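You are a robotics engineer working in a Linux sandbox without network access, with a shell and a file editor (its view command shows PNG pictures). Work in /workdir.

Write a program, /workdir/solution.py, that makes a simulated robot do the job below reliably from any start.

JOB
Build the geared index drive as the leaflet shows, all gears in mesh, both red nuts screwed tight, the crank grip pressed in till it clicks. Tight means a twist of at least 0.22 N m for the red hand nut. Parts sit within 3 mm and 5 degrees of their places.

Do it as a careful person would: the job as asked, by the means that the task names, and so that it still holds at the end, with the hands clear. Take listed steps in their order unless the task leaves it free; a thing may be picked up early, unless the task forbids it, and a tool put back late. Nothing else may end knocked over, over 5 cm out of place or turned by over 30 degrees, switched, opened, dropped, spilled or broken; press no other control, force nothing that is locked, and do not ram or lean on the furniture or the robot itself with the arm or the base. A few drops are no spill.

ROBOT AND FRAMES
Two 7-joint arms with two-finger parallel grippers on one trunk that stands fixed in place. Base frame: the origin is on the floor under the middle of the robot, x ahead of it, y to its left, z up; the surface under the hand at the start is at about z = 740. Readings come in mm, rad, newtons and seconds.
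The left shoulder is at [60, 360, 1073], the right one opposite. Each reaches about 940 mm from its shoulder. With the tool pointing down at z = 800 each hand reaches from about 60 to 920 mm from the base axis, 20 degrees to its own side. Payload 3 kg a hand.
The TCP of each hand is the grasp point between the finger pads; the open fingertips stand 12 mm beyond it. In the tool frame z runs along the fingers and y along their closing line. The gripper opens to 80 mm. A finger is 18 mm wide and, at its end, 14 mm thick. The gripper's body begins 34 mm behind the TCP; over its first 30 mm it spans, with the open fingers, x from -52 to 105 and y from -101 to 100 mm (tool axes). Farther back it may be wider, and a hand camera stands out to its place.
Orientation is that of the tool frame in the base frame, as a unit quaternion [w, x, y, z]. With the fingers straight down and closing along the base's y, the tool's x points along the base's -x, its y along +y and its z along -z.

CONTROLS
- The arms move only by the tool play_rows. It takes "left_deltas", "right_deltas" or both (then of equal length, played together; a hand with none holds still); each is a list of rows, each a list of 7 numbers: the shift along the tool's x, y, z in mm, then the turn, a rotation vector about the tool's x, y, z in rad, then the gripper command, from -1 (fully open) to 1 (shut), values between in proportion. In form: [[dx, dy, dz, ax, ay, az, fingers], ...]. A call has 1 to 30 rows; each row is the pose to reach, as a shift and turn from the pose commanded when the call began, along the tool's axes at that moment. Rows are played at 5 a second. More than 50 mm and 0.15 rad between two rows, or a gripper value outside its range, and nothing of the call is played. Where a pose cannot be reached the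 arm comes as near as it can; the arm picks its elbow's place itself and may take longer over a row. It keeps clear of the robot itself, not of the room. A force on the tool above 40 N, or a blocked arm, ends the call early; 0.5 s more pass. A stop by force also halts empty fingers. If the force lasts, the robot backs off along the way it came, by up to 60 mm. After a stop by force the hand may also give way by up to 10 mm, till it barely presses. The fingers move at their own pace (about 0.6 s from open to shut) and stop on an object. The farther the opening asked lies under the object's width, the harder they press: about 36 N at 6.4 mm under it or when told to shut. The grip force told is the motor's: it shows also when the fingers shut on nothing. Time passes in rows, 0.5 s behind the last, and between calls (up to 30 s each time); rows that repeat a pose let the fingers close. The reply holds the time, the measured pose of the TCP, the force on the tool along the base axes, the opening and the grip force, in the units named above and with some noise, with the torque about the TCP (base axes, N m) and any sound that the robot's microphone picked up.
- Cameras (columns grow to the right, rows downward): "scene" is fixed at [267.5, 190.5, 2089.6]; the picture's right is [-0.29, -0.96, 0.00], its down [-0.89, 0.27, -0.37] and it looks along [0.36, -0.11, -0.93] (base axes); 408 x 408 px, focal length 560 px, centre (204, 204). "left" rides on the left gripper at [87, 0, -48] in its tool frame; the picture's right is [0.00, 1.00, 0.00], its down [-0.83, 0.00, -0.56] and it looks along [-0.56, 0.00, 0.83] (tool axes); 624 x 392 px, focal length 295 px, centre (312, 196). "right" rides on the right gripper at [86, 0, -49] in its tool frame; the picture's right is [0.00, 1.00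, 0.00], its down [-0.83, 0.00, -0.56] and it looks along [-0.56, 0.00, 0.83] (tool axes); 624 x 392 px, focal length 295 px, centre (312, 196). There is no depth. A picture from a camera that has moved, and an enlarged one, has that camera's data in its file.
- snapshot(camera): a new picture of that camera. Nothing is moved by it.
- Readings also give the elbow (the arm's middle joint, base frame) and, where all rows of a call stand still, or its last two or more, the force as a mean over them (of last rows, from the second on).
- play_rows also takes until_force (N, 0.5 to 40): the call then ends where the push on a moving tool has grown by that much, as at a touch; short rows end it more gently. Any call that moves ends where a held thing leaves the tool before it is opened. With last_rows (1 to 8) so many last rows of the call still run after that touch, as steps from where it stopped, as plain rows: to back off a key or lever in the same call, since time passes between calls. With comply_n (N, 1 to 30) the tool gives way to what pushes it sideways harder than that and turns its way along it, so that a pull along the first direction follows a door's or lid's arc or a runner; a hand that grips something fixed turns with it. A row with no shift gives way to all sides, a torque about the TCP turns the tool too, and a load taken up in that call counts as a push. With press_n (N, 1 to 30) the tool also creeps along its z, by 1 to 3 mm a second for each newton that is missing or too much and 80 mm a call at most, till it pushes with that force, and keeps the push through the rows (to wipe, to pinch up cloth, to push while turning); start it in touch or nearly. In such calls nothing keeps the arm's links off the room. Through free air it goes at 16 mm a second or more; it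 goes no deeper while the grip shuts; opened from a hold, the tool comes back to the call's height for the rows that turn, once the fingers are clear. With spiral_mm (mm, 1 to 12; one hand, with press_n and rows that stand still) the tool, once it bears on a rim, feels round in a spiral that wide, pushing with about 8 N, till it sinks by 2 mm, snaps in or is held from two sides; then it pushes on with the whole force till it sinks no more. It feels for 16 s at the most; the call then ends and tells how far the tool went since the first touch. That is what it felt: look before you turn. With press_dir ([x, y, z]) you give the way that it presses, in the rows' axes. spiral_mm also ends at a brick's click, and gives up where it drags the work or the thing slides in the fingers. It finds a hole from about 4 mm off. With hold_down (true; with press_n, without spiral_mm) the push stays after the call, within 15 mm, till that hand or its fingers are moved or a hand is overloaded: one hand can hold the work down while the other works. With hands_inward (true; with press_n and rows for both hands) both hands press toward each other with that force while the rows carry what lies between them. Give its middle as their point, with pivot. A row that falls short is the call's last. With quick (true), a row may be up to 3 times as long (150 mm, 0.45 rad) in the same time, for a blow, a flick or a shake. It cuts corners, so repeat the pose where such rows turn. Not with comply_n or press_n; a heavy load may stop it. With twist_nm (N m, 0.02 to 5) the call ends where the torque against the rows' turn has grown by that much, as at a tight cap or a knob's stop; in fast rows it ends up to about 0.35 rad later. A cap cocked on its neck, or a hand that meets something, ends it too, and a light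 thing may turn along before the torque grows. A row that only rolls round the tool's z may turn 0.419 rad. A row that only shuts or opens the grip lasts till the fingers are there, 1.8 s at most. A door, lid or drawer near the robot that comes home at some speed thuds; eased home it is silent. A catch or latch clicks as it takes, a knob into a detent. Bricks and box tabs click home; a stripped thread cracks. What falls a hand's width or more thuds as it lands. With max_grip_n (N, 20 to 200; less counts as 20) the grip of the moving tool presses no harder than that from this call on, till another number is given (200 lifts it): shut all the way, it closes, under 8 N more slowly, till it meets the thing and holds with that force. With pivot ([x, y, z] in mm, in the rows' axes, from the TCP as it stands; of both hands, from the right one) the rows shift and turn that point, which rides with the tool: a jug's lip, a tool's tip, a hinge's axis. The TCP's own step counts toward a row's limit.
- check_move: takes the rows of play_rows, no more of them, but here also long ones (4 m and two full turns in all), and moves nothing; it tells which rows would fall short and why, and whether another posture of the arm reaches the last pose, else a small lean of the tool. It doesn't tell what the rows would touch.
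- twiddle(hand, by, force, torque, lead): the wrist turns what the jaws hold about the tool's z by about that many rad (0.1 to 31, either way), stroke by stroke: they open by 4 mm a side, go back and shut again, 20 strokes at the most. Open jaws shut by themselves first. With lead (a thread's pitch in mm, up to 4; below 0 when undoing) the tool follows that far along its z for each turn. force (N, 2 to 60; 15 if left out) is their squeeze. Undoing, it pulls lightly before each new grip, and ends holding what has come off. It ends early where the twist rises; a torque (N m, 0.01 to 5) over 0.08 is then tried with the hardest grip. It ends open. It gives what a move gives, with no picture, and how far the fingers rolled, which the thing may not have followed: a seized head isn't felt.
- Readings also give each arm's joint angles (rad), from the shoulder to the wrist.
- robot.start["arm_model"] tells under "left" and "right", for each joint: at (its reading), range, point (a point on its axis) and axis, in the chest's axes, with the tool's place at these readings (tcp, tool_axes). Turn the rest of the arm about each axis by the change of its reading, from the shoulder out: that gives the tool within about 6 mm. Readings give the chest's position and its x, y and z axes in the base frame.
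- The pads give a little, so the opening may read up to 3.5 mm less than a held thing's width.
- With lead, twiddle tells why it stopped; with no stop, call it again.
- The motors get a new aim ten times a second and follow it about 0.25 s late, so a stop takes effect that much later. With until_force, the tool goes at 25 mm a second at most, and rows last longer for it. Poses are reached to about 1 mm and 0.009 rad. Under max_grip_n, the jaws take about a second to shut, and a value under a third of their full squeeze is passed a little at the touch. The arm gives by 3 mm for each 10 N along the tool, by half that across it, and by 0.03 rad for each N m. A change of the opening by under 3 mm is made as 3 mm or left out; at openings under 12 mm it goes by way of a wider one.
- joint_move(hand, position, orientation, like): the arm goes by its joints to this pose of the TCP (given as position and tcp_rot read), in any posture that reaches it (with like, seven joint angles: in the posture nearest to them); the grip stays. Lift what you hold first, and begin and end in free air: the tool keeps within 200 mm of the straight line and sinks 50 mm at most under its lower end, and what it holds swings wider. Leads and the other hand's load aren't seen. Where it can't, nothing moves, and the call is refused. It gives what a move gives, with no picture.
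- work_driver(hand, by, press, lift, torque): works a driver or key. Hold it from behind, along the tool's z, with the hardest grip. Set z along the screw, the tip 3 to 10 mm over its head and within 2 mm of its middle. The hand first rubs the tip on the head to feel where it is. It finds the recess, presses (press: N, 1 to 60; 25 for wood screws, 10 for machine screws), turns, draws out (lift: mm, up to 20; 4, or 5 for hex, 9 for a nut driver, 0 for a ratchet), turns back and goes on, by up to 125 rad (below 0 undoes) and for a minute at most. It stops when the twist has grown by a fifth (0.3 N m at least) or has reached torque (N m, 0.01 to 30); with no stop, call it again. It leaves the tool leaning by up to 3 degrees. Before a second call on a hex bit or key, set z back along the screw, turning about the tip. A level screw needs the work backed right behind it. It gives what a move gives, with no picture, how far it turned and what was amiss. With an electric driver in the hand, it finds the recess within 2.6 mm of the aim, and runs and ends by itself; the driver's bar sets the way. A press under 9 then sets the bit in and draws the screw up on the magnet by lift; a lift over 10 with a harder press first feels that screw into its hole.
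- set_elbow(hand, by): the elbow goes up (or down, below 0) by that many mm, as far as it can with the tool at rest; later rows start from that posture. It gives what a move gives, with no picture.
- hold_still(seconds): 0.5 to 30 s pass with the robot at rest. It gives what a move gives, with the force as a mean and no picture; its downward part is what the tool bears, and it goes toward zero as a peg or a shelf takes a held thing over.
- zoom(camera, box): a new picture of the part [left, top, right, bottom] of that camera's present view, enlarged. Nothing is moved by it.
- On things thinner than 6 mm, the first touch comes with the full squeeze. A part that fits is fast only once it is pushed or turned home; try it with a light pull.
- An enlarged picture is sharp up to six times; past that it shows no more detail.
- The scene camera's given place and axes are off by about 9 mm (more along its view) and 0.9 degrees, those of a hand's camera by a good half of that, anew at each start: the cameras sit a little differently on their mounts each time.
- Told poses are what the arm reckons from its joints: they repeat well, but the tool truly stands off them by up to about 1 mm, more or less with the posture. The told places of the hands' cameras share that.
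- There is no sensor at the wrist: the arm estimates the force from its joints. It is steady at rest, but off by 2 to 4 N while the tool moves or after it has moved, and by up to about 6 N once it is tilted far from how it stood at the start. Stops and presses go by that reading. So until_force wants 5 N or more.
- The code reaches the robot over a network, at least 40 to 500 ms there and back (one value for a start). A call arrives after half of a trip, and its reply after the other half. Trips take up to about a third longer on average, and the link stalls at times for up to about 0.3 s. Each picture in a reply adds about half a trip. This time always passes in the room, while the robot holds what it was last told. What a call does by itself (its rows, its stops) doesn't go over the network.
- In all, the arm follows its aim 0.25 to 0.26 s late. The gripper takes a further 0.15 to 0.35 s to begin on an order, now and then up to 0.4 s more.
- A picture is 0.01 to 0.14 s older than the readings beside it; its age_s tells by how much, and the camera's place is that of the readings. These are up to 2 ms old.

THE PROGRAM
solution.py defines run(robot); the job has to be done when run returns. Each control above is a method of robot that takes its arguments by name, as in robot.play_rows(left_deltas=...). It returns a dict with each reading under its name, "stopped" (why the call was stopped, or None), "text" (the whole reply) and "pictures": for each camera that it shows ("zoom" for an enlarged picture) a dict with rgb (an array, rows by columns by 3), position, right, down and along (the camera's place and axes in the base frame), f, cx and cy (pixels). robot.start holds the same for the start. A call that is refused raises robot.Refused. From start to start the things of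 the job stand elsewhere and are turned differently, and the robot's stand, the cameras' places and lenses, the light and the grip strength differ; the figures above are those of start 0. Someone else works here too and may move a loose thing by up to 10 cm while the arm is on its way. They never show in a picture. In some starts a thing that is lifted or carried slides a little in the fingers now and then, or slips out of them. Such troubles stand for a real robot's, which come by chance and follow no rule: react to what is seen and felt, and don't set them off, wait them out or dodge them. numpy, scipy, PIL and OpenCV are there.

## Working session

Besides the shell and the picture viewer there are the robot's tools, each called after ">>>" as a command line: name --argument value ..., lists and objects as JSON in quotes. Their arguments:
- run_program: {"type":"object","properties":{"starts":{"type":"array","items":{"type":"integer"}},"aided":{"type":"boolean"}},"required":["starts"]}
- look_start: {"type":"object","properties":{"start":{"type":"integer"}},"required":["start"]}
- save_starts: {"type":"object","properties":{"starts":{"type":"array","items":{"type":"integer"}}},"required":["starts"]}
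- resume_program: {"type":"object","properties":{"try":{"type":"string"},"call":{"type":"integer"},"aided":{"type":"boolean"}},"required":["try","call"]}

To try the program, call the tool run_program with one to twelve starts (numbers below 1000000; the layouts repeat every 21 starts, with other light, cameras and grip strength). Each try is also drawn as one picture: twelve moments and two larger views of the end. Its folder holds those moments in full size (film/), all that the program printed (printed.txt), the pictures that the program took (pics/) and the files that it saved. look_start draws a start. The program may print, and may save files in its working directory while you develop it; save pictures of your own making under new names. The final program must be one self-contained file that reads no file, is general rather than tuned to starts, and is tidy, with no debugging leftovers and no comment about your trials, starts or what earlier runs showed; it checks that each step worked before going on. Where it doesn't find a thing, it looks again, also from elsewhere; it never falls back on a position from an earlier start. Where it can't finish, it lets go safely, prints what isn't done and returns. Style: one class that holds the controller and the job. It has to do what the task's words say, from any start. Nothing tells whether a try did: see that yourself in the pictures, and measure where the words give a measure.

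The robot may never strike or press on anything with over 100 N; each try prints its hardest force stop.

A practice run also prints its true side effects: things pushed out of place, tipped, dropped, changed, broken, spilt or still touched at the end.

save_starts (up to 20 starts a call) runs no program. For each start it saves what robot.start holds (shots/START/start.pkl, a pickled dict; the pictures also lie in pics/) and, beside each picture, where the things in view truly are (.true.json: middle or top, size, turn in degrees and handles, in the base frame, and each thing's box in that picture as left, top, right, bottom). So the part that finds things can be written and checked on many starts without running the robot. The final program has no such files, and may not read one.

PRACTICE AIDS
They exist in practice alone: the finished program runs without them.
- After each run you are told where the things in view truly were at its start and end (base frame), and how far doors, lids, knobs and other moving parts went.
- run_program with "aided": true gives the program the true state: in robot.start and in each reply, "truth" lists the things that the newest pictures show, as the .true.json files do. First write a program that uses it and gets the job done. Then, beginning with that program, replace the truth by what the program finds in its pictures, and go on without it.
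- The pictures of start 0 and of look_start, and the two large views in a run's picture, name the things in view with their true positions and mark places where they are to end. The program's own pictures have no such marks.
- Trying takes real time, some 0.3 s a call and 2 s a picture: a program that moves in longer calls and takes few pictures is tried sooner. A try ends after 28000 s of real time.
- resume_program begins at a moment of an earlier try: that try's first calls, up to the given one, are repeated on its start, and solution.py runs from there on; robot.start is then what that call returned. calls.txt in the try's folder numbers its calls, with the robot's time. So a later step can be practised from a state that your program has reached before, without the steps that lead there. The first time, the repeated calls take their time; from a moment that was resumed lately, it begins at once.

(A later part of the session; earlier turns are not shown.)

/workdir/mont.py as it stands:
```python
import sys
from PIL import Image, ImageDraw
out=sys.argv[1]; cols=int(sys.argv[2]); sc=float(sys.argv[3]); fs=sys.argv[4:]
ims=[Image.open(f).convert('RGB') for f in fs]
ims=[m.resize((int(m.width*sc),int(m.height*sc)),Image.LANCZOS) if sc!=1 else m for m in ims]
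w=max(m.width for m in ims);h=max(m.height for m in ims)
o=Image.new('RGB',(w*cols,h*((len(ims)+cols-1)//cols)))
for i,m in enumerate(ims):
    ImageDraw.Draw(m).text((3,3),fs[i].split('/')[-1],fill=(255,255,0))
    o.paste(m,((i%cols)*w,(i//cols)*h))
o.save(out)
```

View /workdir/runs/036_start4214/film.png

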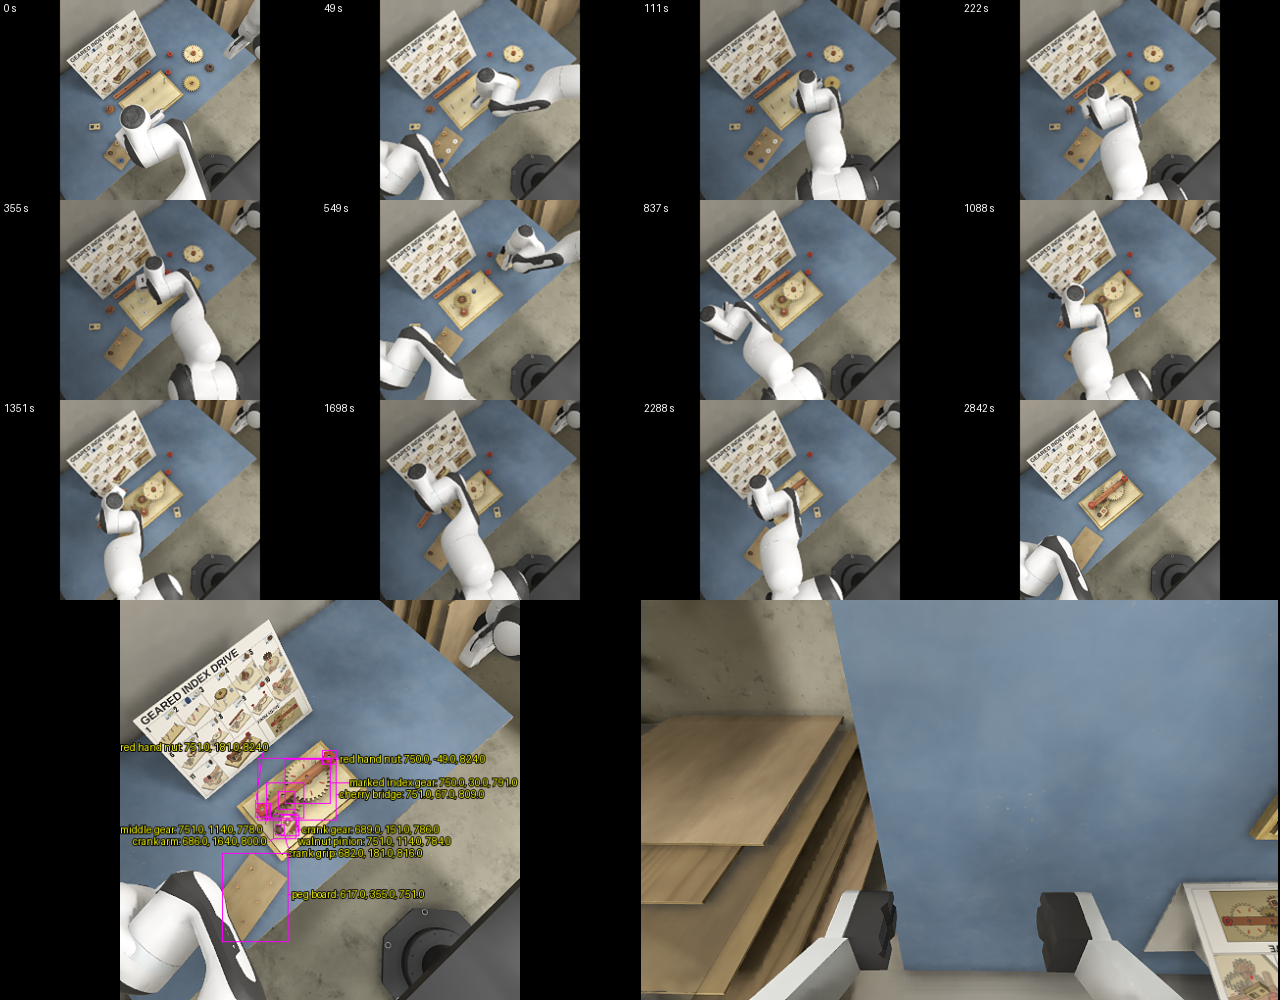

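View /tmp/ends_c.png

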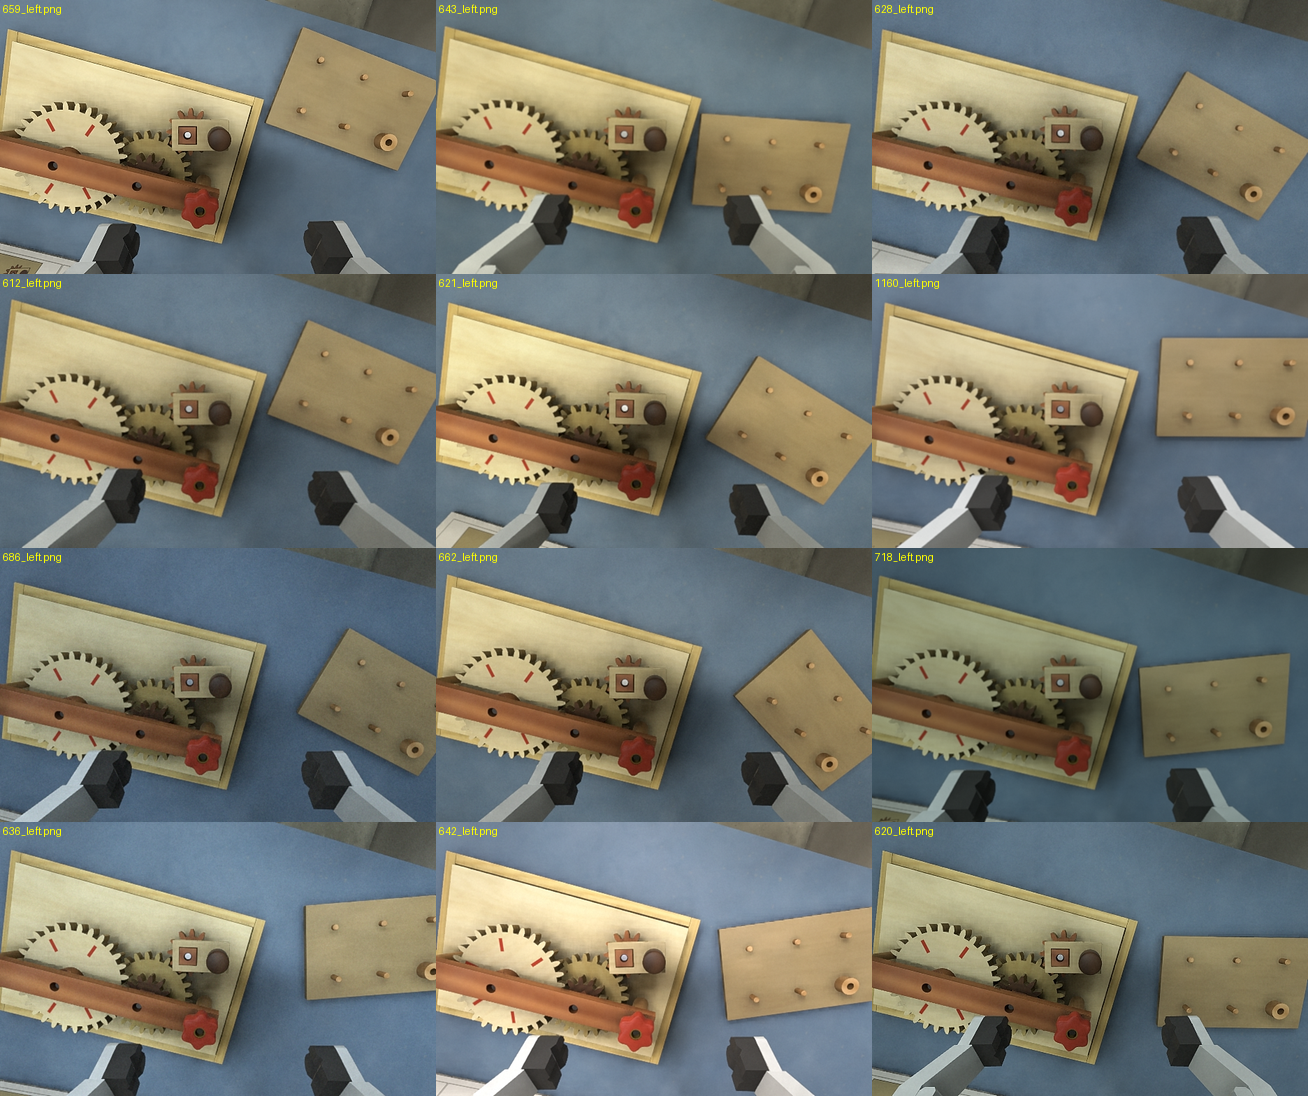

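View /tmp/nuts.png

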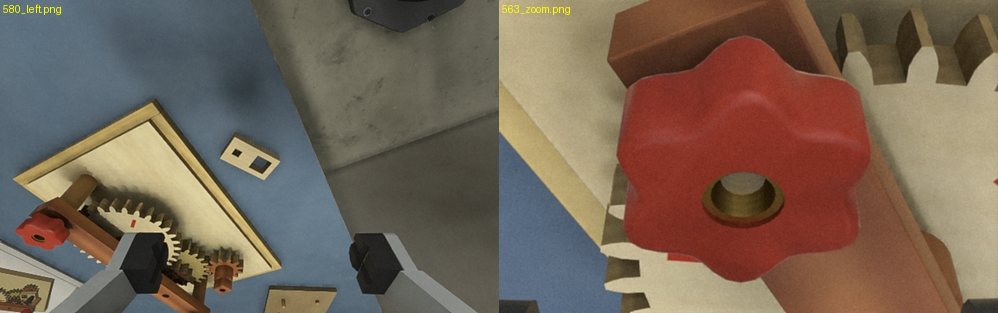

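```bash
cd /workdir && cmp solution.py final_v2.py && echo same && wc -l solution.py && grep -n "def " solution.py
```

```text
same
2036 solution.py
18:def frame(at=(0, 0, 0), turn=(0, 0, 0)):
26:def flat(x, y, z, yaw=0.0):
31:def inverse(pose):
38:def apply(pose, points):
42:def turn_of(pose):
46:def yaw_of(pose):
50:def lean_of(pose):
54:def wrap(angle, period=2 * np.pi):
58:def norm(vector):
64:def circle(radius, at=(0, 0)):
69:def oblong(length, width, at=(0, 0)):
73:def prism(outline, low, high, holes=(), rims=(0, 1), sides=True):
86:def turned(profile):
94:def silhouette(profile, eye, step):
107:def ring_samples(ring, step):
119:def edges_of(solids, eye, step):
146:def hidden(points, eye, solids):
167:def make_view(picture, mount=np.eye(4), blockers=()):
178:def project(view, points):
183:def sample(image, pixels):
188:def in_sight(view, points, margin=4):
198:def visible_edges(view, solids, pose, spacing=5):
211:def edge_profiles(view, pixels, normals, reach):
220:def nearest_edges(view, pixels, normals, reach):
232:def edge_field(image):
241:def likely_poses(view, solids, poses, shifts, count):
256:def fit_edges(views, solids, model, spread, reaches):
294:def gear(teeth, holes=()):
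302:def lobed():
307:def ring_mark(radius, z, at=(0, 0)):
311:def surface_points(solids, step=4.0):
324:def grasp(width, floor, middle, step=None, first=0.0):
333:def kind(name, solids, face, colour, folds, grasps=()):
402:def tones(image):
407:def bench_tones(view):
414:def is_bench(colours):
418:def likeness(colours, colour):
422:def plan_view(view, z, cell):
433:def candidates(view, sort, level, count=4):
468:def top_likeness(view, sort, pose):
482:def fit_pose(views, sort, pose, spread, reaches):
487:    def model(x):
496:def hub_evidence(views, sort, pose):
509:def fit_any_turn(views, sort, pose, spread, reaches):
524:def find(view, sort, level):
536:def fill_hull(canvas, view, points, value):
542:def corners_of(solid):
546:def signs_of(view, sort, top, leaflet):
571:def support(views, points, blur):
581:def likely_spots(views, sort, top, count):
595:def patch_of(view, spot, radius, cell):
609:def match(patch, sort, pose, shifts):
628:def tumbled_poses(views, sort, spot, level, count):
650:def distinct(sort, found, count, apart):
660:def flipped(sort, pose):
665:def right_way_up(sort, pose):
670:def unlikeness(sort, one, other):
677:def find_tumbled(views, sort, spot, level):
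706:def tool_pose(at, yaw, tilt=0.0):
711:def raised(pose, by, up=UP):
715:def leans(pose):
719:def heading(tool):
723:def finger_solids(opening):
729:def hand_boxes(opening):
737:def box_gap(points, pose, boxes):
745:def lowest(pose, boxes):
749:def bounds(sort):
754:def hold_pose(way, angle, tilt=0):
763:def rim_holds(sort):
773:def holds_at(sort, pose, most_tilt):
795:def set_down(sort, hold, opening):
797:    def grounded(pose):
817:def fit_held(view, sort, pose, rock=0.01):
822:    def model(change):
830:def slipped_poses(view, sort, hold):
846:    def __init__(self, robot):
876:    def new_part(sort, pin=None, level=0, mate=None):
883:    def call(self, control, **arguments):
889:    def tool(self, hand):
893:    def opening(self, hand):
896:    def measure_arm(self, hand):
905:    def wrist(self, hand, tool):
912:    def spare_reach(self, hand, tool):
916:    def wrist_room(self, hand, tool):
920:    def roll(self, hand, tool):
927:    def reaches(self, hand, tool, spare=8):
932:    def pulled_in(self, hand, tool, spare=25):
941:    def between(self, hand, start, goal, step, pace=1.0):
957:    def play(self, hand, steps, **options):
968:    def bear(self, hand, steps, force, **options):
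972:    def follow(self, hand, poses, **options):
981:    def move(self, hand, goal, step=40, **options):
984:    def rise(self, hand, by, step=15, **options):
987:    def close_in(self, hand, goal, heights, up=UP, **options):
998:    def set_jaws(self, hand, opening):
1002:    def route(self, hand, goal, step, pace, bend):
1022:    def travel(self, hand, goal):
1043:    def park(self, hand):
1053:    def take_turn(self, hand):
1060:    def bench_level(self):
1063:    def inland(self, at):
1067:    def held(self, hand):
1070:    def pose_of(self, part):
1075:    def lose(self, part):
1081:    def standing(self, *but):
1088:    def loose(self, but=None):
1092:    def obstacles(self, *but):
1095:    def hand_gap(self, tool, opening, cloud):
1099:    def gap(self, hand, tool, cloud):
1109:    def look(self, hand, points=None):
1130:    def camera_at(self, hand, tool):
1136:    def screened(self, views, but=None):
1143:    def find_base(self):
1159:    def fit_base_roughly(views, pose):
1168:    def calibrate(self, hand):
1189:        def misses(x):
1203:    def feel_base(self, hand):
1213:    def view_from(self, hand, tool):
1224:    def view_of(self, hand, at, distance, yaw, tilt=0.0):
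1230:    def view_side(self, hand):
1234:    def survey(self):
1246:    def ground(self, at):
1253:    def behind_leaflet(self, at):
1258:    def sightings(self, sort, views, heights):
1272:    def spot(self, part, views):
1284:    def refresh(self, views):
1291:    def map_bench(self, views):
1312:    def hints(self, sort, views):
1322:    def identify(self, hand, part, views, spot):
1344:    def look_round(self, part, at):
1362:    def search(self, part):
1372:    def relocate(self, hand, part):
1383:    def confirm(self, hand, part):
1394:    def measure_hold(self, hand):
1415:    def measure_base(self, hand, marks):
1427:    def measure_fitted(self, part, views, sink=0.3):
1447:    def seats(self, part):
1465:    def entry(part):
1469:    def strain(self, hand, tool, gap):
1476:    def pickups(self, part, pose, cloud=None, most_tilt=180):
1497:    def best_seat(self, part, hand, hold, width, cloud):
1511:    def direct_plan(self, part, pose, cloud=None):
1529:    def ferry_plan(self, part, pose, cloud=None):
1540:    def rest_for(self, hand):
1571:    def pick(self, part, option):
1597:    def let_go(self, hand, fitted=False, lift=35):
1604:    def put_down(self, hand):
1624:    def ferry(self, part):
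1639:    def nudge(self, part):
1671:    def drag(self, hand, tool, moves, force):
1681:    def make_room(self):
1690:    def slide_plan(self, part, cloud):
1721:    def slide(self, part):
1741:    def in_place(self, part):
1747:    def fittable(self, part, most_tilt=0.45):
1753:    def fetch(self, part):
1780:    def marks(self, part):
1790:    def sight(self, hand, part, over):
1807:    def aim(self, hand, part):
1814:    def height_over(self, hand, goal):
1817:    def insert(self, hand, part):
1842:    def stand_in_arm(self, hand, part):
1849:    def ease_in(self, hand, part, goal, attempt):
1868:    def inspect(self, hand, part):
1882:    def screw(self, part):
1912:    def press(self, hand, part, goal):
1929:    def seat_arm(self, hand, arm):
1949:    def true_crank(self, hand, grip):
1967:    def fit(self, part):
1987:    def persist(self, step, *arguments, tries=10):
1998:    def recover(self, attempt):
2009:    def empty_hands(self):
2014:    def stand_back(self):
2020:    def build(self):
2026:    def run(self):
2035:def run(robot):
```

```bash
cd /workdir && cat runs/036_start4214/printed.txt | head -150
```

```text
Trouble: the blue spacer slipped out of the fingers
Trouble: the pillar slipped out of the fingers
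Trouble: the pillar slipped out of the fingers
Trouble: the bridge couldn't be brought within reach
Trouble: the bridge couldn't be brought within reach
The drive is built.
```

```bash
cd /workdir && sed -n 1440,1790p solution.py
```

```text
        if share > 0.45:
            pose = inverse(self.base) @ pose @ inverse(droop)
            part.pose = flat(*pose[:3, 3], yaw_of(pose))
        return share

    # ------------------------------------------------------------ planning

    def seats(self, part):
        """The world poses that count as this part's place; its turn suits the gear or square that it meets."""
        sort, mate = part.sort, part.mate
        seat = flat(*part.pin[:2], part.level)
        if sort is CRANK_GEAR:
            seat = seat @ flat(0, 0, 0, np.pi / 12 - 2 * wrap(yaw_of(mate.pose), MIDDLE_GEAR.pitch))
        elif sort is INDEX_GEAR:
            seat = seat @ flat(0, 0, 0, np.pi / 30 - 0.4 * wrap(yaw_of(mate.pose), PINION.pitch))
        elif sort is PINION:
            seat = flat(*mate.pose[:2, 3], part.level, yaw_of(mate.pose))
        elif sort is ARM:
            seat = flat(*mate.pose[:2, 3], part.level, CRANK_TURN + wrap(yaw_of(mate.pose) - CRANK_TURN, np.pi / 2))
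            seat = seat @ flat(13, 0, 0)
        elif sort is GRIP:
            seat = flat(*apply(mate.pose @ DROOP, (17, 0, 10))[:2], part.level, yaw_of(mate.pose))
        return [self.base @ seat @ flat(0, 0, 0, a) for a in np.arange(0, 6.28, 2 * np.pi / (sort.folds or 24))]

    @staticmethod
    def entry(part):
        """How far over its place a part is when it first meets what it goes onto."""
        return {"pinion": 32, "crank arm": 12, "crank grip": 10}.get(part.sort.name, part.pin[2] - part.level)

    def strain(self, hand, tool, gap):
        """How awkward a pose is: little room, a stretched arm, a low or wound-up wrist, trouble there before."""
        troubles = sum(hand == which and norm((tool - other)[:2, 3]) < 35 and np.abs(tool - other)[:3, :3].max() < 0.15
                       for which, other in self.mishaps)
        return (max(0, 8 - gap) ** 2 / 4 + max(0, 30 - self.spare_reach(hand, tool)) ** 2 / 60
                + max(0, 105 - self.wrist_room(hand, tool)) / 3 + abs(self.roll(hand, tool)[0]) + 15 * troubles)

    def pickups(self, part, pose, cloud=None, most_tilt=180):
        """Every workable grasp of the part at this pose, the easiest first."""
        cloud, own = self.obstacles(part) if cloud is None else cloud, apply(pose, part.sort.cloud)
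        cloud = cloud[norm(cloud[:, :2] - pose[:2, 3]) < 260 + part.sort.radius]
        approach = [frame((0, 0, z)) for z in ((2.5, -12, -28) if leans(pose) else (0,))]
        options = []
        for hand, (hold, width, tilt, weakness) in product(SIDE, holds_at(part.sort, pose, most_tilt)):
            tool = pose @ hold
            if not self.reaches(hand, tool) or lowest(tool, hand_boxes(width + 14)) < self.bench_level() + 1.5:
                continue
            for play in (14, 7):
                opening = min(width + play, 80)
                gap = min(self.hand_gap(tool @ step, opening, cloud) for step in approach)
                if gap > 3.5:
                    break
            if gap > 1.5 and box_gap(own, tool, hand_boxes(opening)) > 1.5:
                cost = self.strain(hand, tool, gap) + abs(tilt) / 3 + (14 - play) / 4 + weakness
                options.append(SimpleNamespace(hand=hand, hold=hold, width=width, opening=opening, tilt=tilt,
                                               cost=cost))
        return sorted(options, key=lambda option: option.cost)

    def best_seat(self, part, hand, hold, width, cloud):
        """The easiest way to fit a part held like this: (cost, seat, how far short of it the hand must stop)."""
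        options = []
        for seat in self.seats(part):
            tool = seat @ hold
            if not self.reaches(hand, tool, 12):
                continue
            for short in range(0, 33, 4) if part.sort.name in SLEEVES else (0,):
                gap = self.hand_gap(raised(tool, short), width + 8, cloud)
                if gap > 2.5:
                    options.append((self.strain(hand, tool, gap) + short / 3, seat, short))
                    break
        return min(options, key=lambda option: option[0], default=None)

    def direct_plan(self, part, pose, cloud=None):
        """The best grasp at this pose from which the part can go straight to its place, if there is one."""
        if part.mate and not part.mate.fitted:
            return None
        options = self.pickups(part, pose, cloud, {"bridge": 0, "crank grip": 55}.get(part.sort.name, 12))
        cloud, best, known = self.obstacles(part), None, {}
        cloud = cloud[norm(cloud[:, :2] - self.base[:2, 3]) < 330]
        for option in options:
            if best and option.cost > best[0]:
                break
            turn = round(wrap(heading(option.hold) + 0.01, 2 * np.pi / (part.sort.folds or 24)), 2)
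            key = option.hand, option.tilt, option.width, turn
            if key not in known:
                known[key] = self.best_seat(part, option.hand, option.hold, option.width, cloud)
            if known[key] and (best is None or option.cost + known[key][0] < best[0]):
                best = option.cost + known[key][0], option
        return best

    def ferry_plan(self, part, pose, cloud=None):
        """The best grasp at this pose for setting the part down elsewhere and more upright, if there is one."""
        best = None
        for option in self.pickups(part, pose, cloud):
            if best and option.cost > best[0]:
                break
            rest = set_down(part.sort, option.hold, option.opening)
            if rest and (best is None or option.cost + rest.cost < best[0]):
                best = option.cost + rest.cost, option
        return best

    def rest_for(self, hand):
        """A free pose on the bench where the hand can put its part, and from where the part is best taken again."""
        part, opening, cloud = self.held(hand), self.opening(hand) + 10, self.obstacles()
        hold, low = inverse(part.pose), cloud[cloud[:, 2] < self.bench_level() + 60]
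        rest, options = set_down(part.sort, hold, opening), []
        spots = sorted(product(range(-230, 80, 25), range(-540, 560, 40)),
                       key=lambda spot: np.hypot(spot[0] + 160, spot[1] + 50))
        for at in self.base[:2, 3] + spots if rest else ():
            if min(norm(low[:, :2] - at).min(), self.inland(at)) < np.clip(part.sort.radius + 10, 35, 60):
                continue
            places = []
            for yaw in np.radians(np.arange(0, 360, 15)):
                place = flat(*at, self.bench_level(), yaw + yaw_of(self.base))
                tool = place @ rest.pose @ hold
                room = min(box_gap(low, place @ pose, bounds(part.sort)) for pose in (rest.pose, rest.settled))
                if self.reaches(hand, tool, 20) and room > (3 if part.sort.name in BROAD else 18):
                    gap = self.hand_gap(tool, opening, cloud)
                    if gap > 2:
                        places.append((self.strain(hand, tool, gap) + max(0, 18 - room), place))
            for cost, place in sorted(places, key=lambda p: p[0])[:6:2]:
                pose = place @ rest.settled
                plan = self.direct_plan(part, pose) or leans(pose) and self.ferry_plan(part, pose)
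                options.append((cost + (plan[0] if plan else 1000), place @ rest.pose))
            if sum(cost < 1000 for cost, _ in options) >= 3 or len(options) > 45:
                break
        if not options:
            raise RuntimeError(f"no free place to put the {part.sort.name}")
        return min(options, key=lambda option: option[0])[1]

    # ------------------------------------------------------------ handling

    def pick(self, part, option):
        """Look at the part from just over it, take it, and lift it clear."""
        hand = option.hand
        self.take_turn(hand)
        self.jaw[hand] = float(option.opening)
        over = 28 + max(0, FINGERTIP - 10 - apply(inverse(option.hold), part.sort.cloud)[:, 2].min())
        up = -(part.pose @ option.hold)[:3, 2] if leans(part.pose) else UP
        self.travel(hand, raised(part.pose @ option.hold, over, up))
        self.confirm(hand, part)
        goal = part.pose @ option.hold
        self.move(hand, raised(goal, over - 8, up), 15)
        self.close_in(hand, goal, (10, 3), up, until_force=9)
        short = (self.tool(hand)[:3, 3] - goal[:3, 3]) @ up
        if short < 5.5:
            if self.move(hand, raised(self.tool(hand), -short, up), 1.5, until_force=6):
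                self.rise(hand, 3)
            self.set_jaws(hand, 0)
        if not -5 < self.opening(hand) - option.width < 4:
            self.lose(part)
            self.mishaps.append((hand, goal))
            self.set_jaws(hand, option.opening)
            self.move(hand, raised(self.tool(hand), over, up), 15)
            raise RuntimeError(f"the grasp of the {part.sort.name} failed")
        part.pose, part.hand, part.width = inverse(self.tool(hand)) @ part.pose, hand, self.opening(hand)
        self.rise(hand, 22, 6)

    def let_go(self, hand, fitted=False, lift=35):
        part = self.held(hand)
        pose = self.pose_of(part)
        part.pose, part.hand, part.fitted = inverse(self.base) @ pose if fitted else pose, None, fitted
        self.set_jaws(hand, self.opening(hand) + 10)
        self.rise(hand, lift, 10)

    def put_down(self, hand):
        """Set the held part on a free piece of the bench, to be taken again in a better way."""
        part, rest = self.held(hand), self.rest_for(hand)
        self.travel(hand, raised(rest @ inverse(part.pose), 22))
        measured = self.measure_hold(hand)
        goal = rest @ inverse(part.pose)
        if self.hand_gap(goal, self.opening(hand), self.obstacles()) < -1 or not self.reaches(hand, goal):
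            raise RuntimeError(f"the {part.sort.name} has shifted in the fingers")
        self.move(hand, raised(goal, 10), 10, **({} if measured else {"until_force": 7}))
        self.move(hand, raised(goal, -1), 2, until_force=7)
        if measured and self.height_over(hand, goal) > 5:
            self.rise(hand, 30)
            self.felt = np.vstack([self.felt, apply(rest, part.sort.cloud)])
            raise RuntimeError("something lies where the part was to be put")
        self.let_go(hand)
        if leans(rest) or not measured:
            self.lose(part)
        else:
            part.pose = flat(*part.pose[:2, 3], self.bench_level(), yaw_of(part.pose))

    def ferry(self, part):
        """Move a loose part to a free place, and stand it up if it has fallen over."""
        either_way = part.sort.name in TWO_FACED and lean_of(part.pose) > 1
        poses = [part.pose, flipped(part.sort, part.pose)][:1 + either_way]
        plans = [(*plan, pose) for pose in poses if (plan := self.ferry_plan(part, pose))]
        if not plans:
            for other in self.loose(part):
                if (norm(other.pose[:3, 3] - part.pose[:3, 3]) < 150 and self.ferry_plan(other, other.pose)
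                        and self.ferry_plan(part, part.pose, self.obstacles(part, other))):
                    return self.ferry(other)
            return self.nudge(part)
        _, option, part.pose = min(plans, key=lambda plan: plan[0])
        self.pick(part, option)
        self.put_down(part.hand)

    def nudge(self, part):
        """Draw a part that can't be taken away from what hems it in, or topple it, with the fingertips on its top."""
        pose, own, cloud = part.pose, apply(part.pose, part.sort.cloud), self.obstacles(part)
        middle = apply(pose, part.sort.middle)
        cloud = cloud[(norm(cloud[:, :2] - middle[:2]) < 300) & (cloud[:, 2] > own[:, 2].min() + 3)]
        tools = []
        for hand, spot, yaw, tilt in product(SIDE, (own[own[:, 2] > own[:, 2].max() - 2].mean(0), middle),
                                             np.radians(range(0, 360, 30)), (0, 0.35, 0.7)):
            top = own[norm(own[:, :2] - spot[:2]) < 12, 2].max()
            tool = tool_pose((*spot[:2], top), yaw, -tilt) @ frame((9 * (tilt > 0), 0, -FINGERTIP))
            if self.reaches(hand, tool) and box_gap(own, raised(tool, 3), hand_boxes(0)) > 1:
                tools.append((self.strain(hand, tool, self.hand_gap(tool, 0, cloud)) + 8 * tilt, hand, tool))
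        options = []
        for (cost, hand, tool), angle in product(sorted(tools, key=lambda t: t[0])[:12], np.radians(range(0, 360, 20))):
            way = np.array([np.cos(angle), np.sin(angle), 0])
            steps = [frame(by * way) for by in (0, 12, 25, 40)]
            if (self.inland(middle + 40 * way) > 45 and self.reaches(hand, steps[-1] @ tool)
                    and min(self.hand_gap(step @ tool, 0, cloud) for step in steps) > 1):
                room = sum(min(box_gap(cloud, step @ pose, bounds(part.sort)), 12) for step in steps[1:])
                topples = -10 * (way @ pose[:3, 2]) * (abs(pose[2, 2]) < 0.3)
                options.append((cost - room - topples + 4 * way[0], hand, tool, way))
        part.doubts.append(middle)
        self.lose(part)
        if not options:
            raise RuntimeError(f"the {part.sort.name} can't be taken where it lies")
        _, hand, tool, way = min(options, key=lambda option: option[0])
        self.mishaps.append((hand, tool))
        self.take_turn(hand)
        self.jaw[hand] = 0.0
        self.travel(hand, raised(tool, 30))
        self.drag(hand, tool, [frame(by * way) for by in range(4, 41, 4)], 5)

    def drag(self, hand, tool, moves, force):
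        """Set the fingertips on a part, at about this pose, and bear on it through moves made in the world's frame."""
        self.move(hand, raised(tool, 7), 15)
        self.rise(hand, -12, 2, until_force=6)
        start = self.tool(hand)
        self.bear(hand, [np.eye(4)] * 3 + [inverse(start) @ move @ start for move in moves], force)
        moved = self.tool(hand) @ inverse(start)
        self.rise(hand, 90)
        return moved

    def make_room(self):
        """Move those parts away from the base that the drive would hem in by the time they are needed."""
        for count, part in enumerate(self.parts):
            if part.pose is not None and part.sort is not BRIDGE:
                built = [apply(self.base @ flat(*p.pin[:2], p.level), p.sort.cloud) for p in self.parts[:count]]
                cloud = np.vstack(built + [self.obstacles(*self.parts[:count + 1])])
                if not self.pickups(part, part.pose, cloud) and self.ferry_plan(part, part.pose):
                    self.ferry(part)

    def slide_plan(self, part, cloud):
        """The shortest way to slide the bridge to where it can be taken by its middle: hand, hold and poses."""
        start, way, body = part.pose, part.sort.grasps[0], bounds(part.sort)
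        low = cloud[cloud[:, 2] < self.bench_level() + 16]
        presses = []
        for hand, tilt, spot, angle in product(SIDE, range(24, 49, 4), (0, 30, -30, 60, -60, 85, -85, 103, -103),
                                               (90, -90, 75, -75, 105, -105)):
            hold = tool_pose((spot, 0, part.sort.height), *np.radians([angle, -tilt])) @ frame((9, 0, -FINGERTIP))
            if self.reaches(hand, start @ hold, 12) and self.hand_gap(start @ hold, SLIDE_OPENING, cloud) > 4:
                cost = self.strain(hand, start @ hold, 9) + tilt / 4 + abs(spot) / 25 + abs(abs(angle) - 90) / 8
                presses.append((cost, hand, hold))
        presses = [press[1:] for press in sorted(presses, key=lambda press: press[0])[:40]]
        holds = [hold_pose(way, angle) for angle in way.angles]
        shifts = product(range(-130, 1, 10), range(-380, 381, 20), np.radians((0, 5, -5, 10, -10, 20, -20, 35, -35)))
        for x, y, turn in sorted(shifts, key=lambda s: np.hypot(s[0], s[1]) + 200 * abs(s[2])):
            goal = flat(*start[:3, 3] + (x, y, 0), yaw_of(start) + turn)
            if not any(self.reaches("left", goal @ hold, 16) for hold in holds) or box_gap(low, goal, body) < 4:
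                continue
            if self.hand_gap(goal @ holds[0], way.width + 14, low) < 4 or not self.direct_plan(part, goal, cloud):
                continue
            for pace in (1, 2, 4):
                poses = [flat(*start[:3, 3] + (x * t ** pace, y * t, 0), yaw_of(start) + turn * t ** pace)
                         for t in np.linspace(0, 1, int(np.clip(np.hypot(x, y) / 8, 7, 27)))[1:]]
                if min(box_gap(low, pose, body) for pose in poses[2:]) < 2.5:
                    continue
                for hand, hold in presses:
                    if all(self.reaches(hand, pose @ hold, 12) and self.hand_gap(pose @ hold, SLIDE_OPENING, cloud) > 4
                           for pose in poses[::-3]):
                        return hand, hold, poses
        return None

    def slide(self, part):
        """The bridge lies too far off to be grasped: clear the way and draw it nearer with the fingertips."""
        loose = [p for p in self.loose(part) if p.sort is not GRIP and self.ferry_plan(p, p.pose)]
        plan = self.slide_plan(part, self.obstacles(part, *loose))
        if plan is None:
            return self.ferry(part)
        hand, hold, poses = plan
        for other in loose:
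            cloud = apply(other.pose, other.sort.cloud)
            if (min(min(box_gap(cloud, pose, bounds(part.sort)), self.hand_gap(pose @ hold, SLIDE_OPENING, cloud))
                    for pose in poses) < 6 or not self.direct_plan(part, poses[-1], cloud)):
                return self.ferry(other)
        self.take_turn(hand)
        self.jaw[hand] = SLIDE_OPENING
        self.travel(hand, raised(part.pose @ hold, 40))
        self.confirm(hand, part)
        pose = self.drag(hand, part.pose @ hold, [pose @ inverse(part.pose) for pose in poses], 10) @ part.pose
        part.pose = flat(*pose[:2, 3], self.bench_level(), yaw_of(pose))
        self.relocate(hand, part)

    def in_place(self, part):
        """Whether a part that got away has come to rest just where it belongs."""
        off = part.pose[:3, 3] - self.seats(part)[0][:3, 3]
        return (part.sort is not GRIP and lean_of(part.pose) < 0.1 and norm(off[:2]) < 3
                and -3 < off[2] < (10 if part.sort is NUT else 2.8))

    def fittable(self, part, most_tilt=0.45):
        """Whether a held part can go to its place as it is held."""
        hold = inverse(part.pose)
        return (hold[2, 2] < -np.cos(most_tilt)
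                and self.best_seat(part, part.hand, hold, self.opening(part.hand), self.obstacles()))

    def fetch(self, part):
        """Get the part into a hand that can fit it, by way of the bench if need be."""
        for _ in range(16):
            if part.fitted or part.hand and self.fittable(part):
                return
            held = [p for p in self.parts if p.hand]
            lost = [p for p in self.parts if p.pose is None and (p is part or p.last_seen is not None)]
            on_base = [p for p in self.loose(part)
                       if self.ground(p.pose[:3, 3]) == self.base[2, 3] and self.ferry_plan(p, p.pose)]
            if part.hand and part.sort is GRIP and self.fittable(part, MOST_TILT):
                self.stand_in_arm(part.hand, part)
            elif held:
                self.put_down(held[0].hand)
            elif lost:
                self.search(lost[0])
            elif on_base:
                self.ferry(on_base[0])
            elif self.in_place(part):
                part.pose, part.fitted = inverse(self.base) @ part.pose, True
            elif plan := self.direct_plan(part, part.pose):
                self.pick(part, plan[1])
            elif part.sort is BRIDGE and not leans(part.pose) and part.pose[2, 3] < self.bench_level() + 4:
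                self.slide(part)
            else:
                self.ferry(part)
        raise RuntimeError(f"the {part.sort.name} couldn't be brought within reach")

    def marks(self, part):
        """Groups of world points on what the part goes onto."""
        if part.sort.name in SQUARE_FITS:
            mate = part.mate
            ring = mate.sort.solids[-1].holes[1] if part.sort is GRIP else mate.sort.solids[-1].outline
            ring = 1.3 * (ring - ring.mean(0)) + ring.mean(0)
            return [apply(self.pose_of(mate), np.c_[ring, np.full(4, mate.sort.height + 0.5)])]
        return [apply(self.base, [(x + dx, y + dy, top - dz) for dx, dy in circle(6)[::8] for dz in (0, 10)])
                for x, y, top in ((LEFT_STUD, RIGHT_STUD) if part.sort is BRIDGE else (part.pin,))]

    def sight(self, hand, part, over):
```

```bash
cd /workdir && ls runs/036_start4214/pics | sed -n 1,5p; ls runs/036_start4214/pics | grep -E '^(53[0-9]|54[0-9]|55[0-9]|56[0-9]|57[0-9])' | grep png; sed -n 520,600p runs/036_start4214/calls.txt | cut -c1-220
```

```text
000_left.json
000_left.png
000_right.json
000_right.png
000_scene.json
534_zoom.png
541_zoom.png
544_zoom.png
550_zoom.png
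553_left.png
556_left.png
559_left.png
564_zoom.png
570_zoom.png
573_left.png
576_left.png
579_left.png
520 975.5 s hold_still
521 975.6 s snapshot
522 980.6 s play_rows
523 981.9 s hold_still
524 982.0 s snapshot
525 985.4 s play_rows
526 986.6 s hold_still
527 986.7 s snapshot
528 1022.4 s play_rows
529 1023.9 s play_rows
530 1025.2 s hold_still
531 1025.3 s zoom
532 1026.8 s play_rows
533 1029.1 s play_rows
534 1031.5 s play_rows
535 1033.6 s play_rows
536 1034.8 s hold_still
537 1035.0 s zoom
538 1039.3 s play_rows
539 1040.6 s hold_still
540 1040.8 s snapshot
541 1045.8 s play_rows
542 1047.0 s hold_still
543 1047.2 s snapshot
544 1050.5 s play_rows
545 1051.8 s hold_still
546 1051.9 s snapshot
547 1087.8 s play_rows
548 1089.2 s play_rows
549 1090.5 s hold_still
550 1090.6 s zoom
551 1092.2 s play_rows
552 1094.3 s play_rows
553 1096.8 s play_rows
554 1098.9 s play_rows
555 1100.1 s hold_still
556 1100.3 s zoom
557 1104.7 s play_rows
558 1105.9 s hold_still
559 1106.0 s snapshot
560 1111.0 s play_rows
561 1112.3 s hold_still
562 1112.4 s snapshot
563 1115.8 s play_rows
564 1117.1 s hold_still
565 1117.2 s snapshot
566 1153.0 s play_rows
567 1154.5 s play_rows
568 1155.7 s hold_still
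569 1155.9 s zoom
570 1157.4 s play_rows
571 1159.4 s play_rows
572 1161.9 s play_rows
573 1163.9 s play_rows
574 1165.2 s hold_still
575 1165.3 s zoom
576 1169.7 s play_rows
577 1170.9 s hold_still
578 1171.0 s snapshot
579 1176.0 s play_rows
580 1177.3 s hold_still
581 1177.4 s snapshot
582 1180.8 s play_rows
583 1182.0 s hold_still
584 1182.2 s snapshot
585 1217.9 s play_rows
586 1219.4 s play_rows
587 1220.6 s hold_still
588 1220.8 s zoom
589 1222.3 s play_rows
590 1224.5 s play_rows
591 1226.9 s play_rows
592 1229.0 s play_rows
593 1230.2 s hold_still
594 1230.3 s zoom
595 1234.7 s play_rows
596 1235.9 s hold_still
597 1236.0 s snapshot
598 1241.0 s play_rows
599 1242.2 s hold_still
600 1242.4 s snapshot
```

```bash
cd /workdir && P=runs/036_start4214/pics && python mont.py /tmp/m1.png 3 0.8 $P/534_zoom.png $P/541_zoom.png $P/544_zoom.png $P/550_zoom.png $P/553_left.png $P/556_left.png $P/559_left.png $P/564_zoom.png $P/570_zoom.png && sed -n 1106,1135p solution.py && sed -n 1258,1394p solution.py && sed -n 1985,2036p solution.py
```

```text
    # ------------------------------------------------------------ looking

    def look(self, hand, points=None):
        """A view from the hand's camera: all of it, or enlarged to show these world points."""
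        if not self.at_rest:
            self.call("hold_still", seconds=0.6)
        if points is None:
            picture = self.robot.snapshot(camera=hand)["pictures"][hand]
        else:
            camera = self.camera_at(hand, self.tool(hand))
            pixels = project(camera, points).clip(0, camera.size)
            half = camera.size / 2 * np.clip(np.max((np.ptp(pixels, axis=0) + 24) / camera.size), 1 / 6, 1)
            middle = np.clip((pixels.min(0) + pixels.max(0)) / 2, half, camera.size - half)
            box = [int(round(v)) for v in (*(middle - half), *(middle + half))]
            picture = self.robot.zoom(camera=hand, box=box)["pictures"]["zoom"]
        view = make_view(picture, self.mount[hand])
        self.looks[hand] += 1
        change = inverse(self.tool(hand) @ self.lens[hand]) @ view.told
        self.lens[hand] = self.lens[hand] @ frame(change[:3, 3] / self.looks[hand], turn_of(change) / self.looks[hand])
        view.tool = view.told @ inverse(self.lens[hand])
        view.fingers = finger_solids(self.opening(hand))
        return view

    def camera_at(self, hand, tool):
        """The view that the hand would have from a pose, without its picture."""
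        camera = self.cameras[hand]
        return SimpleNamespace(pose=tool @ self.lens[hand] @ self.mount[hand], f=camera.f, centre=camera.centre,
                               size=camera.size, tool=tool, fingers=finger_solids(self.opening(hand)))

    def sightings(self, sort, views, heights):
        """Things of this sort that stand upright on the ground in the views and aren't known yet, as (merit, pose)."""
        taken = [pose[:3, 3] for _, pose in self.standing(BASE, self.board)]
        found = []
        for view, height in product(self.screened(views), heights):
            for merit, pose in find(view, sort, self.bench_level() + height):
                at = pose[:3, 3]
                ground = self.bench_level() + height if self.board.pose is None else self.ground(at)
                if (merit > 0.5 and abs(at[2] - ground) < 4.5 and not self.behind_leaflet(at)
                        and all(norm(other - at) > 15 for other in taken)):
                    in_socket = sort is GRIP and ground > self.bench_level()
                    found.append((merit, flat(*at[:2], ground + in_socket, yaw_of(pose))))
        return sorted(found, key=lambda f: -f[0])

    def spot(self, part, views):
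        """Find a loose thing that stands upright; one that was seen before is taken to be there or near there."""
        sort, before, part.pose = part.sort, part.pose, None
        usual = BOARD_HEIGHT if sort.name in ON_BOARD else 0
        found = self.sightings(sort, views, {usual}) if before is None else []
        if before is not None:
            showing = [view for view in self.screened(views) if in_sight(view, apply(before, sort.cloud)).mean() > 0.9]
            if showing and fit_pose(showing, sort, before, (2, 2, 0.5, 0, 0, 0.02), (3, 2, 1.5))[1] < 0.6:
                found = [(merit, pose) for merit, pose in self.sightings(sort, views, {usual, 0})
                         if merit > 0.62 and norm((pose - before)[:3, 3]) < 130]
        part.pose = found[0][1] if found else before

    def refresh(self, views):
        """Follow the loose things that may have been shifted since they were seen."""
        for part in [self.board] + self.loose():
            if part.pose is not None and not leans(part.pose):
                self.spot(part, views)
        return views

    def map_bench(self, views):
        """The outline of the bench top, and the leaflet as a leaning wall behind the base."""
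        tops, feet = [], []
        for view in self.screened(views):
            points, pixels, inside = plan_view(view, self.bench_level(), 5.0)
            inside[inside] = in_sight(view, points[inside])
            colours = sample(bench_tones(view), pixels)
            blue = cv2.erode(np.uint8(is_bench(colours) & (colours[..., 1] - colours[..., 0] > -0.15) & inside), None)
            tops.append(points[blue > 0, :2])
            paper = cv2.erode(np.uint8((likeness(colours, (0.17, -0.2, 0.4)) > 0.3) & inside), np.ones((2, 2)))
            feet.append(points[paper > 0])
        self.bench = cv2.convexHull(np.float32(np.vstack(tops)))
        feet = apply(inverse(self.base), np.vstack(feet))
        feet = feet[(feet[:, 1] > 140) & (np.abs(feet[:, 0]) < 400)]
        walls = []
        for x in range(-400, 400, 10):
            column = np.sort(feet[np.abs(feet[:, 0] - x) <= 5, 1])
            if len(column) > 8:
                walls += [(x, column[2] - 5 + 0.42 * z, z - BASE_HEIGHT) for z in range(0, 280, 12)]
        self.leaflet = apply(self.base, np.reshape(walls, (-1, 3)))

    def hints(self, sort, views):
        """Spots where the views show something unknown that may be of this sort, the likeliest first."""
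        rim = ring_samples(np.float64(self.bench[:, 0]), 20)[0]
        top = np.c_[rim, np.full(len(rim), self.bench_level())]
        upright = self.sightings(sort, views, (0, BOARD_HEIGHT, BASE_HEIGHT))
        spots = [apply(pose, sort.middle) for _, pose in upright[:1]]
        for view in views:
            view.signs = signs_of(view, sort, top, self.leaflet)
        return spots + [spot for spot in likely_spots(views, sort, top, 4) if all(norm(spot - s) > 12 for s in spots)]

    def identify(self, hand, part, views, spot):
        """The likeliest pose of a lost part near a spot, checked in an enlarged picture, and how sure it is."""
        sort = part.sort
        showing = [view for view in views if np.all(np.abs(project(view, spot) - view.centre) < view.size / 2)]
        if len(showing) < 2:
            return None, 0
        pose, share = find_tumbled(showing, sort, spot, self.bench_level())
        middle = apply(pose, sort.middle)
        if any(norm(apply(other, kind.middle) - middle) < 10 for kind, other in self.standing(BASE, self.board)):
            return None, 0
        if share > 0.42 and sort.name not in BROAD and in_sight(views[-1], apply(pose, sort.cloud)).mean() > 0.6:
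            showing = self.screened([self.look(hand, apply(pose, sort.cloud))]) + showing
        fits = []
        for pose in (pose, flipped(sort, pose))[:1 + (sort is NUT)]:
            for _ in range(2 * (sort.name not in BROAD)):
                pose, share = fit_any_turn(showing, sort, pose, (2, 2, 2, 0.15, 0.15, 0.15), (3, 2, 1.5, 1))
            hovers = 3.5 < abs(apply(pose, sort.cloud)[:, 2].min() - self.ground(middle)) < 7.5
            fits.append((pose, share - 0.12 * hovers * (sort is NUT)))
        pose, share = max(fits, key=lambda fit: fit[1])
        doubts = sum(norm(middle - other) < 6 for other in part.doubts) + np.any(norm(self.leaflet - middle) < 14)
        return pose, share - 0.15 * doubts

    def look_round(self, part, at):
        """Look at a spot from three sides for a lost part, however it lies; returns whether it was found."""
        sort, hand = part.sort, "left" if at[1] > self.base[1, 3] - 110 else "right"
        views = self.refresh([self.view_of(hand, at, 260, yaw) for yaw in (-1.1, 1.1, 0)])
        best, best_share = None, 0.6
        for spot in self.hints(sort, views):
            pose, share = self.identify(hand, part, views, spot)
            if share > best_share:
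                best, best_share = pose, share
            if best_share > 0.76:
                break
        if best is not None and best[2, 2] > 0 and np.ptp(sort.cloud[:, :2] @ best[2, :2]) < 3.2:
            x, y, z = apply(best, sort.middle) - sort.middle
            ground = self.ground((x, y, z))
            best = flat(x, y, ground if abs(z - ground) < 2.5 else z, yaw_of(best))
        part.pose = best
        return best is not None

    def search(self, part):
        """Look for a lost part round where it last was, then all over the bench."""
        found = part.last_seen is not None and self.look_round(part, part.last_seen)
        if not found:
            views = self.refresh(self.view_side("left") + self.view_side("right"))
            found = any(self.look_round(part, spot) for spot in self.hints(part.sort, views))
        part.last_seen = None
        if not found:
            raise RuntimeError(f"the {part.sort.name} wasn't found")

    def relocate(self, hand, part):
        """Measure a loose part from close by; returns whether it was there."""
        views = self.screened([self.look(hand, apply(part.pose, part.sort.cloud))], part)
        tip = 0.6 / part.sort.extent * leans(part.pose)
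        pose, share = fit_any_turn(views, part.sort, part.pose, (3, 3, 0.7, tip, tip, 0.05), (5, 3, 1.5, 0.8, 0.6))
        if share > 0.5:
            part.pose = pose
        else:
            self.lose(part)
        return share > 0.5

    def confirm(self, hand, part):
        """Measure a loose part from close by, and see that what was planned for it still holds."""
        seen, sort = part.pose, part.sort
        if not self.relocate(hand, part):
            raise RuntimeError(f"the {sort.name} isn't where it was seen")
        change = inverse(seen) @ part.pose
        turn = wrap(yaw_of(change), 2 * np.pi / (sort.folds or 1))
        if norm(apply(change, sort.middle) - sort.middle) > 6 or max(abs(turn), lean_of(change)) > 0.15:
            raise RuntimeError(f"the {sort.name} has moved")
        part.pose = part.pose @ flat(0, 0, 0, turn - yaw_of(change))

    def measure_hold(self, hand):
        part.done = True

    def persist(self, step, *arguments, tries=10):
        """Do a step, and again after each trouble; returns whether it worked."""
        for attempt in range(tries):
            try:
                self.recover(attempt)
                step(*arguments)
                return True
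            except Exception as trouble:
                print(f"Trouble: {trouble}")
        return False

    def recover(self, attempt):
        """After trouble: lift low hands clear, and now and then take a fresh grasp and a fresh look round."""
        for hand in SIDE if attempt else ():
            low = self.bench_level() + 150 - self.tool(hand)[2, 3]
            if low > 0 and self.spare_reach(hand, raised(self.tool(hand), low)) > 5:
                self.rise(hand, low, 8)
            if attempt % 2 == 0 and self.held(hand) and self.held(hand).sort is not GRIP:
                self.put_down(hand)
        if attempt % 3 == 2 and self.bench is not None:
            self.refresh([view for hand in SIDE if not self.held(hand) for view in self.view_side(hand)])

    def empty_hands(self):
        for hand in SIDE:
            if self.held(hand):
                self.put_down(hand)

    def stand_back(self):
        """Put down whatever is still held and take both hands clear."""
        self.empty_hands()
        for hand in SIDE:
            self.park(hand)

    def build(self):
        """Fit the parts in the leaflet's order, up to the first that won't go."""
        for part in self.parts:
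            if not part.done and not self.persist(self.fit, part):
                return

    def run(self):
        if self.persist(self.survey, tries=3):
            self.persist(self.make_room, tries=1)
            self.build()
        self.persist(self.stand_back, tries=3)
        missing = [part.sort.name for part in self.parts if not part.done]
        print("Not done: " + ", ".join(missing) if missing else "The drive is built.")


def run(robot):
    Builder(robot).run()
```

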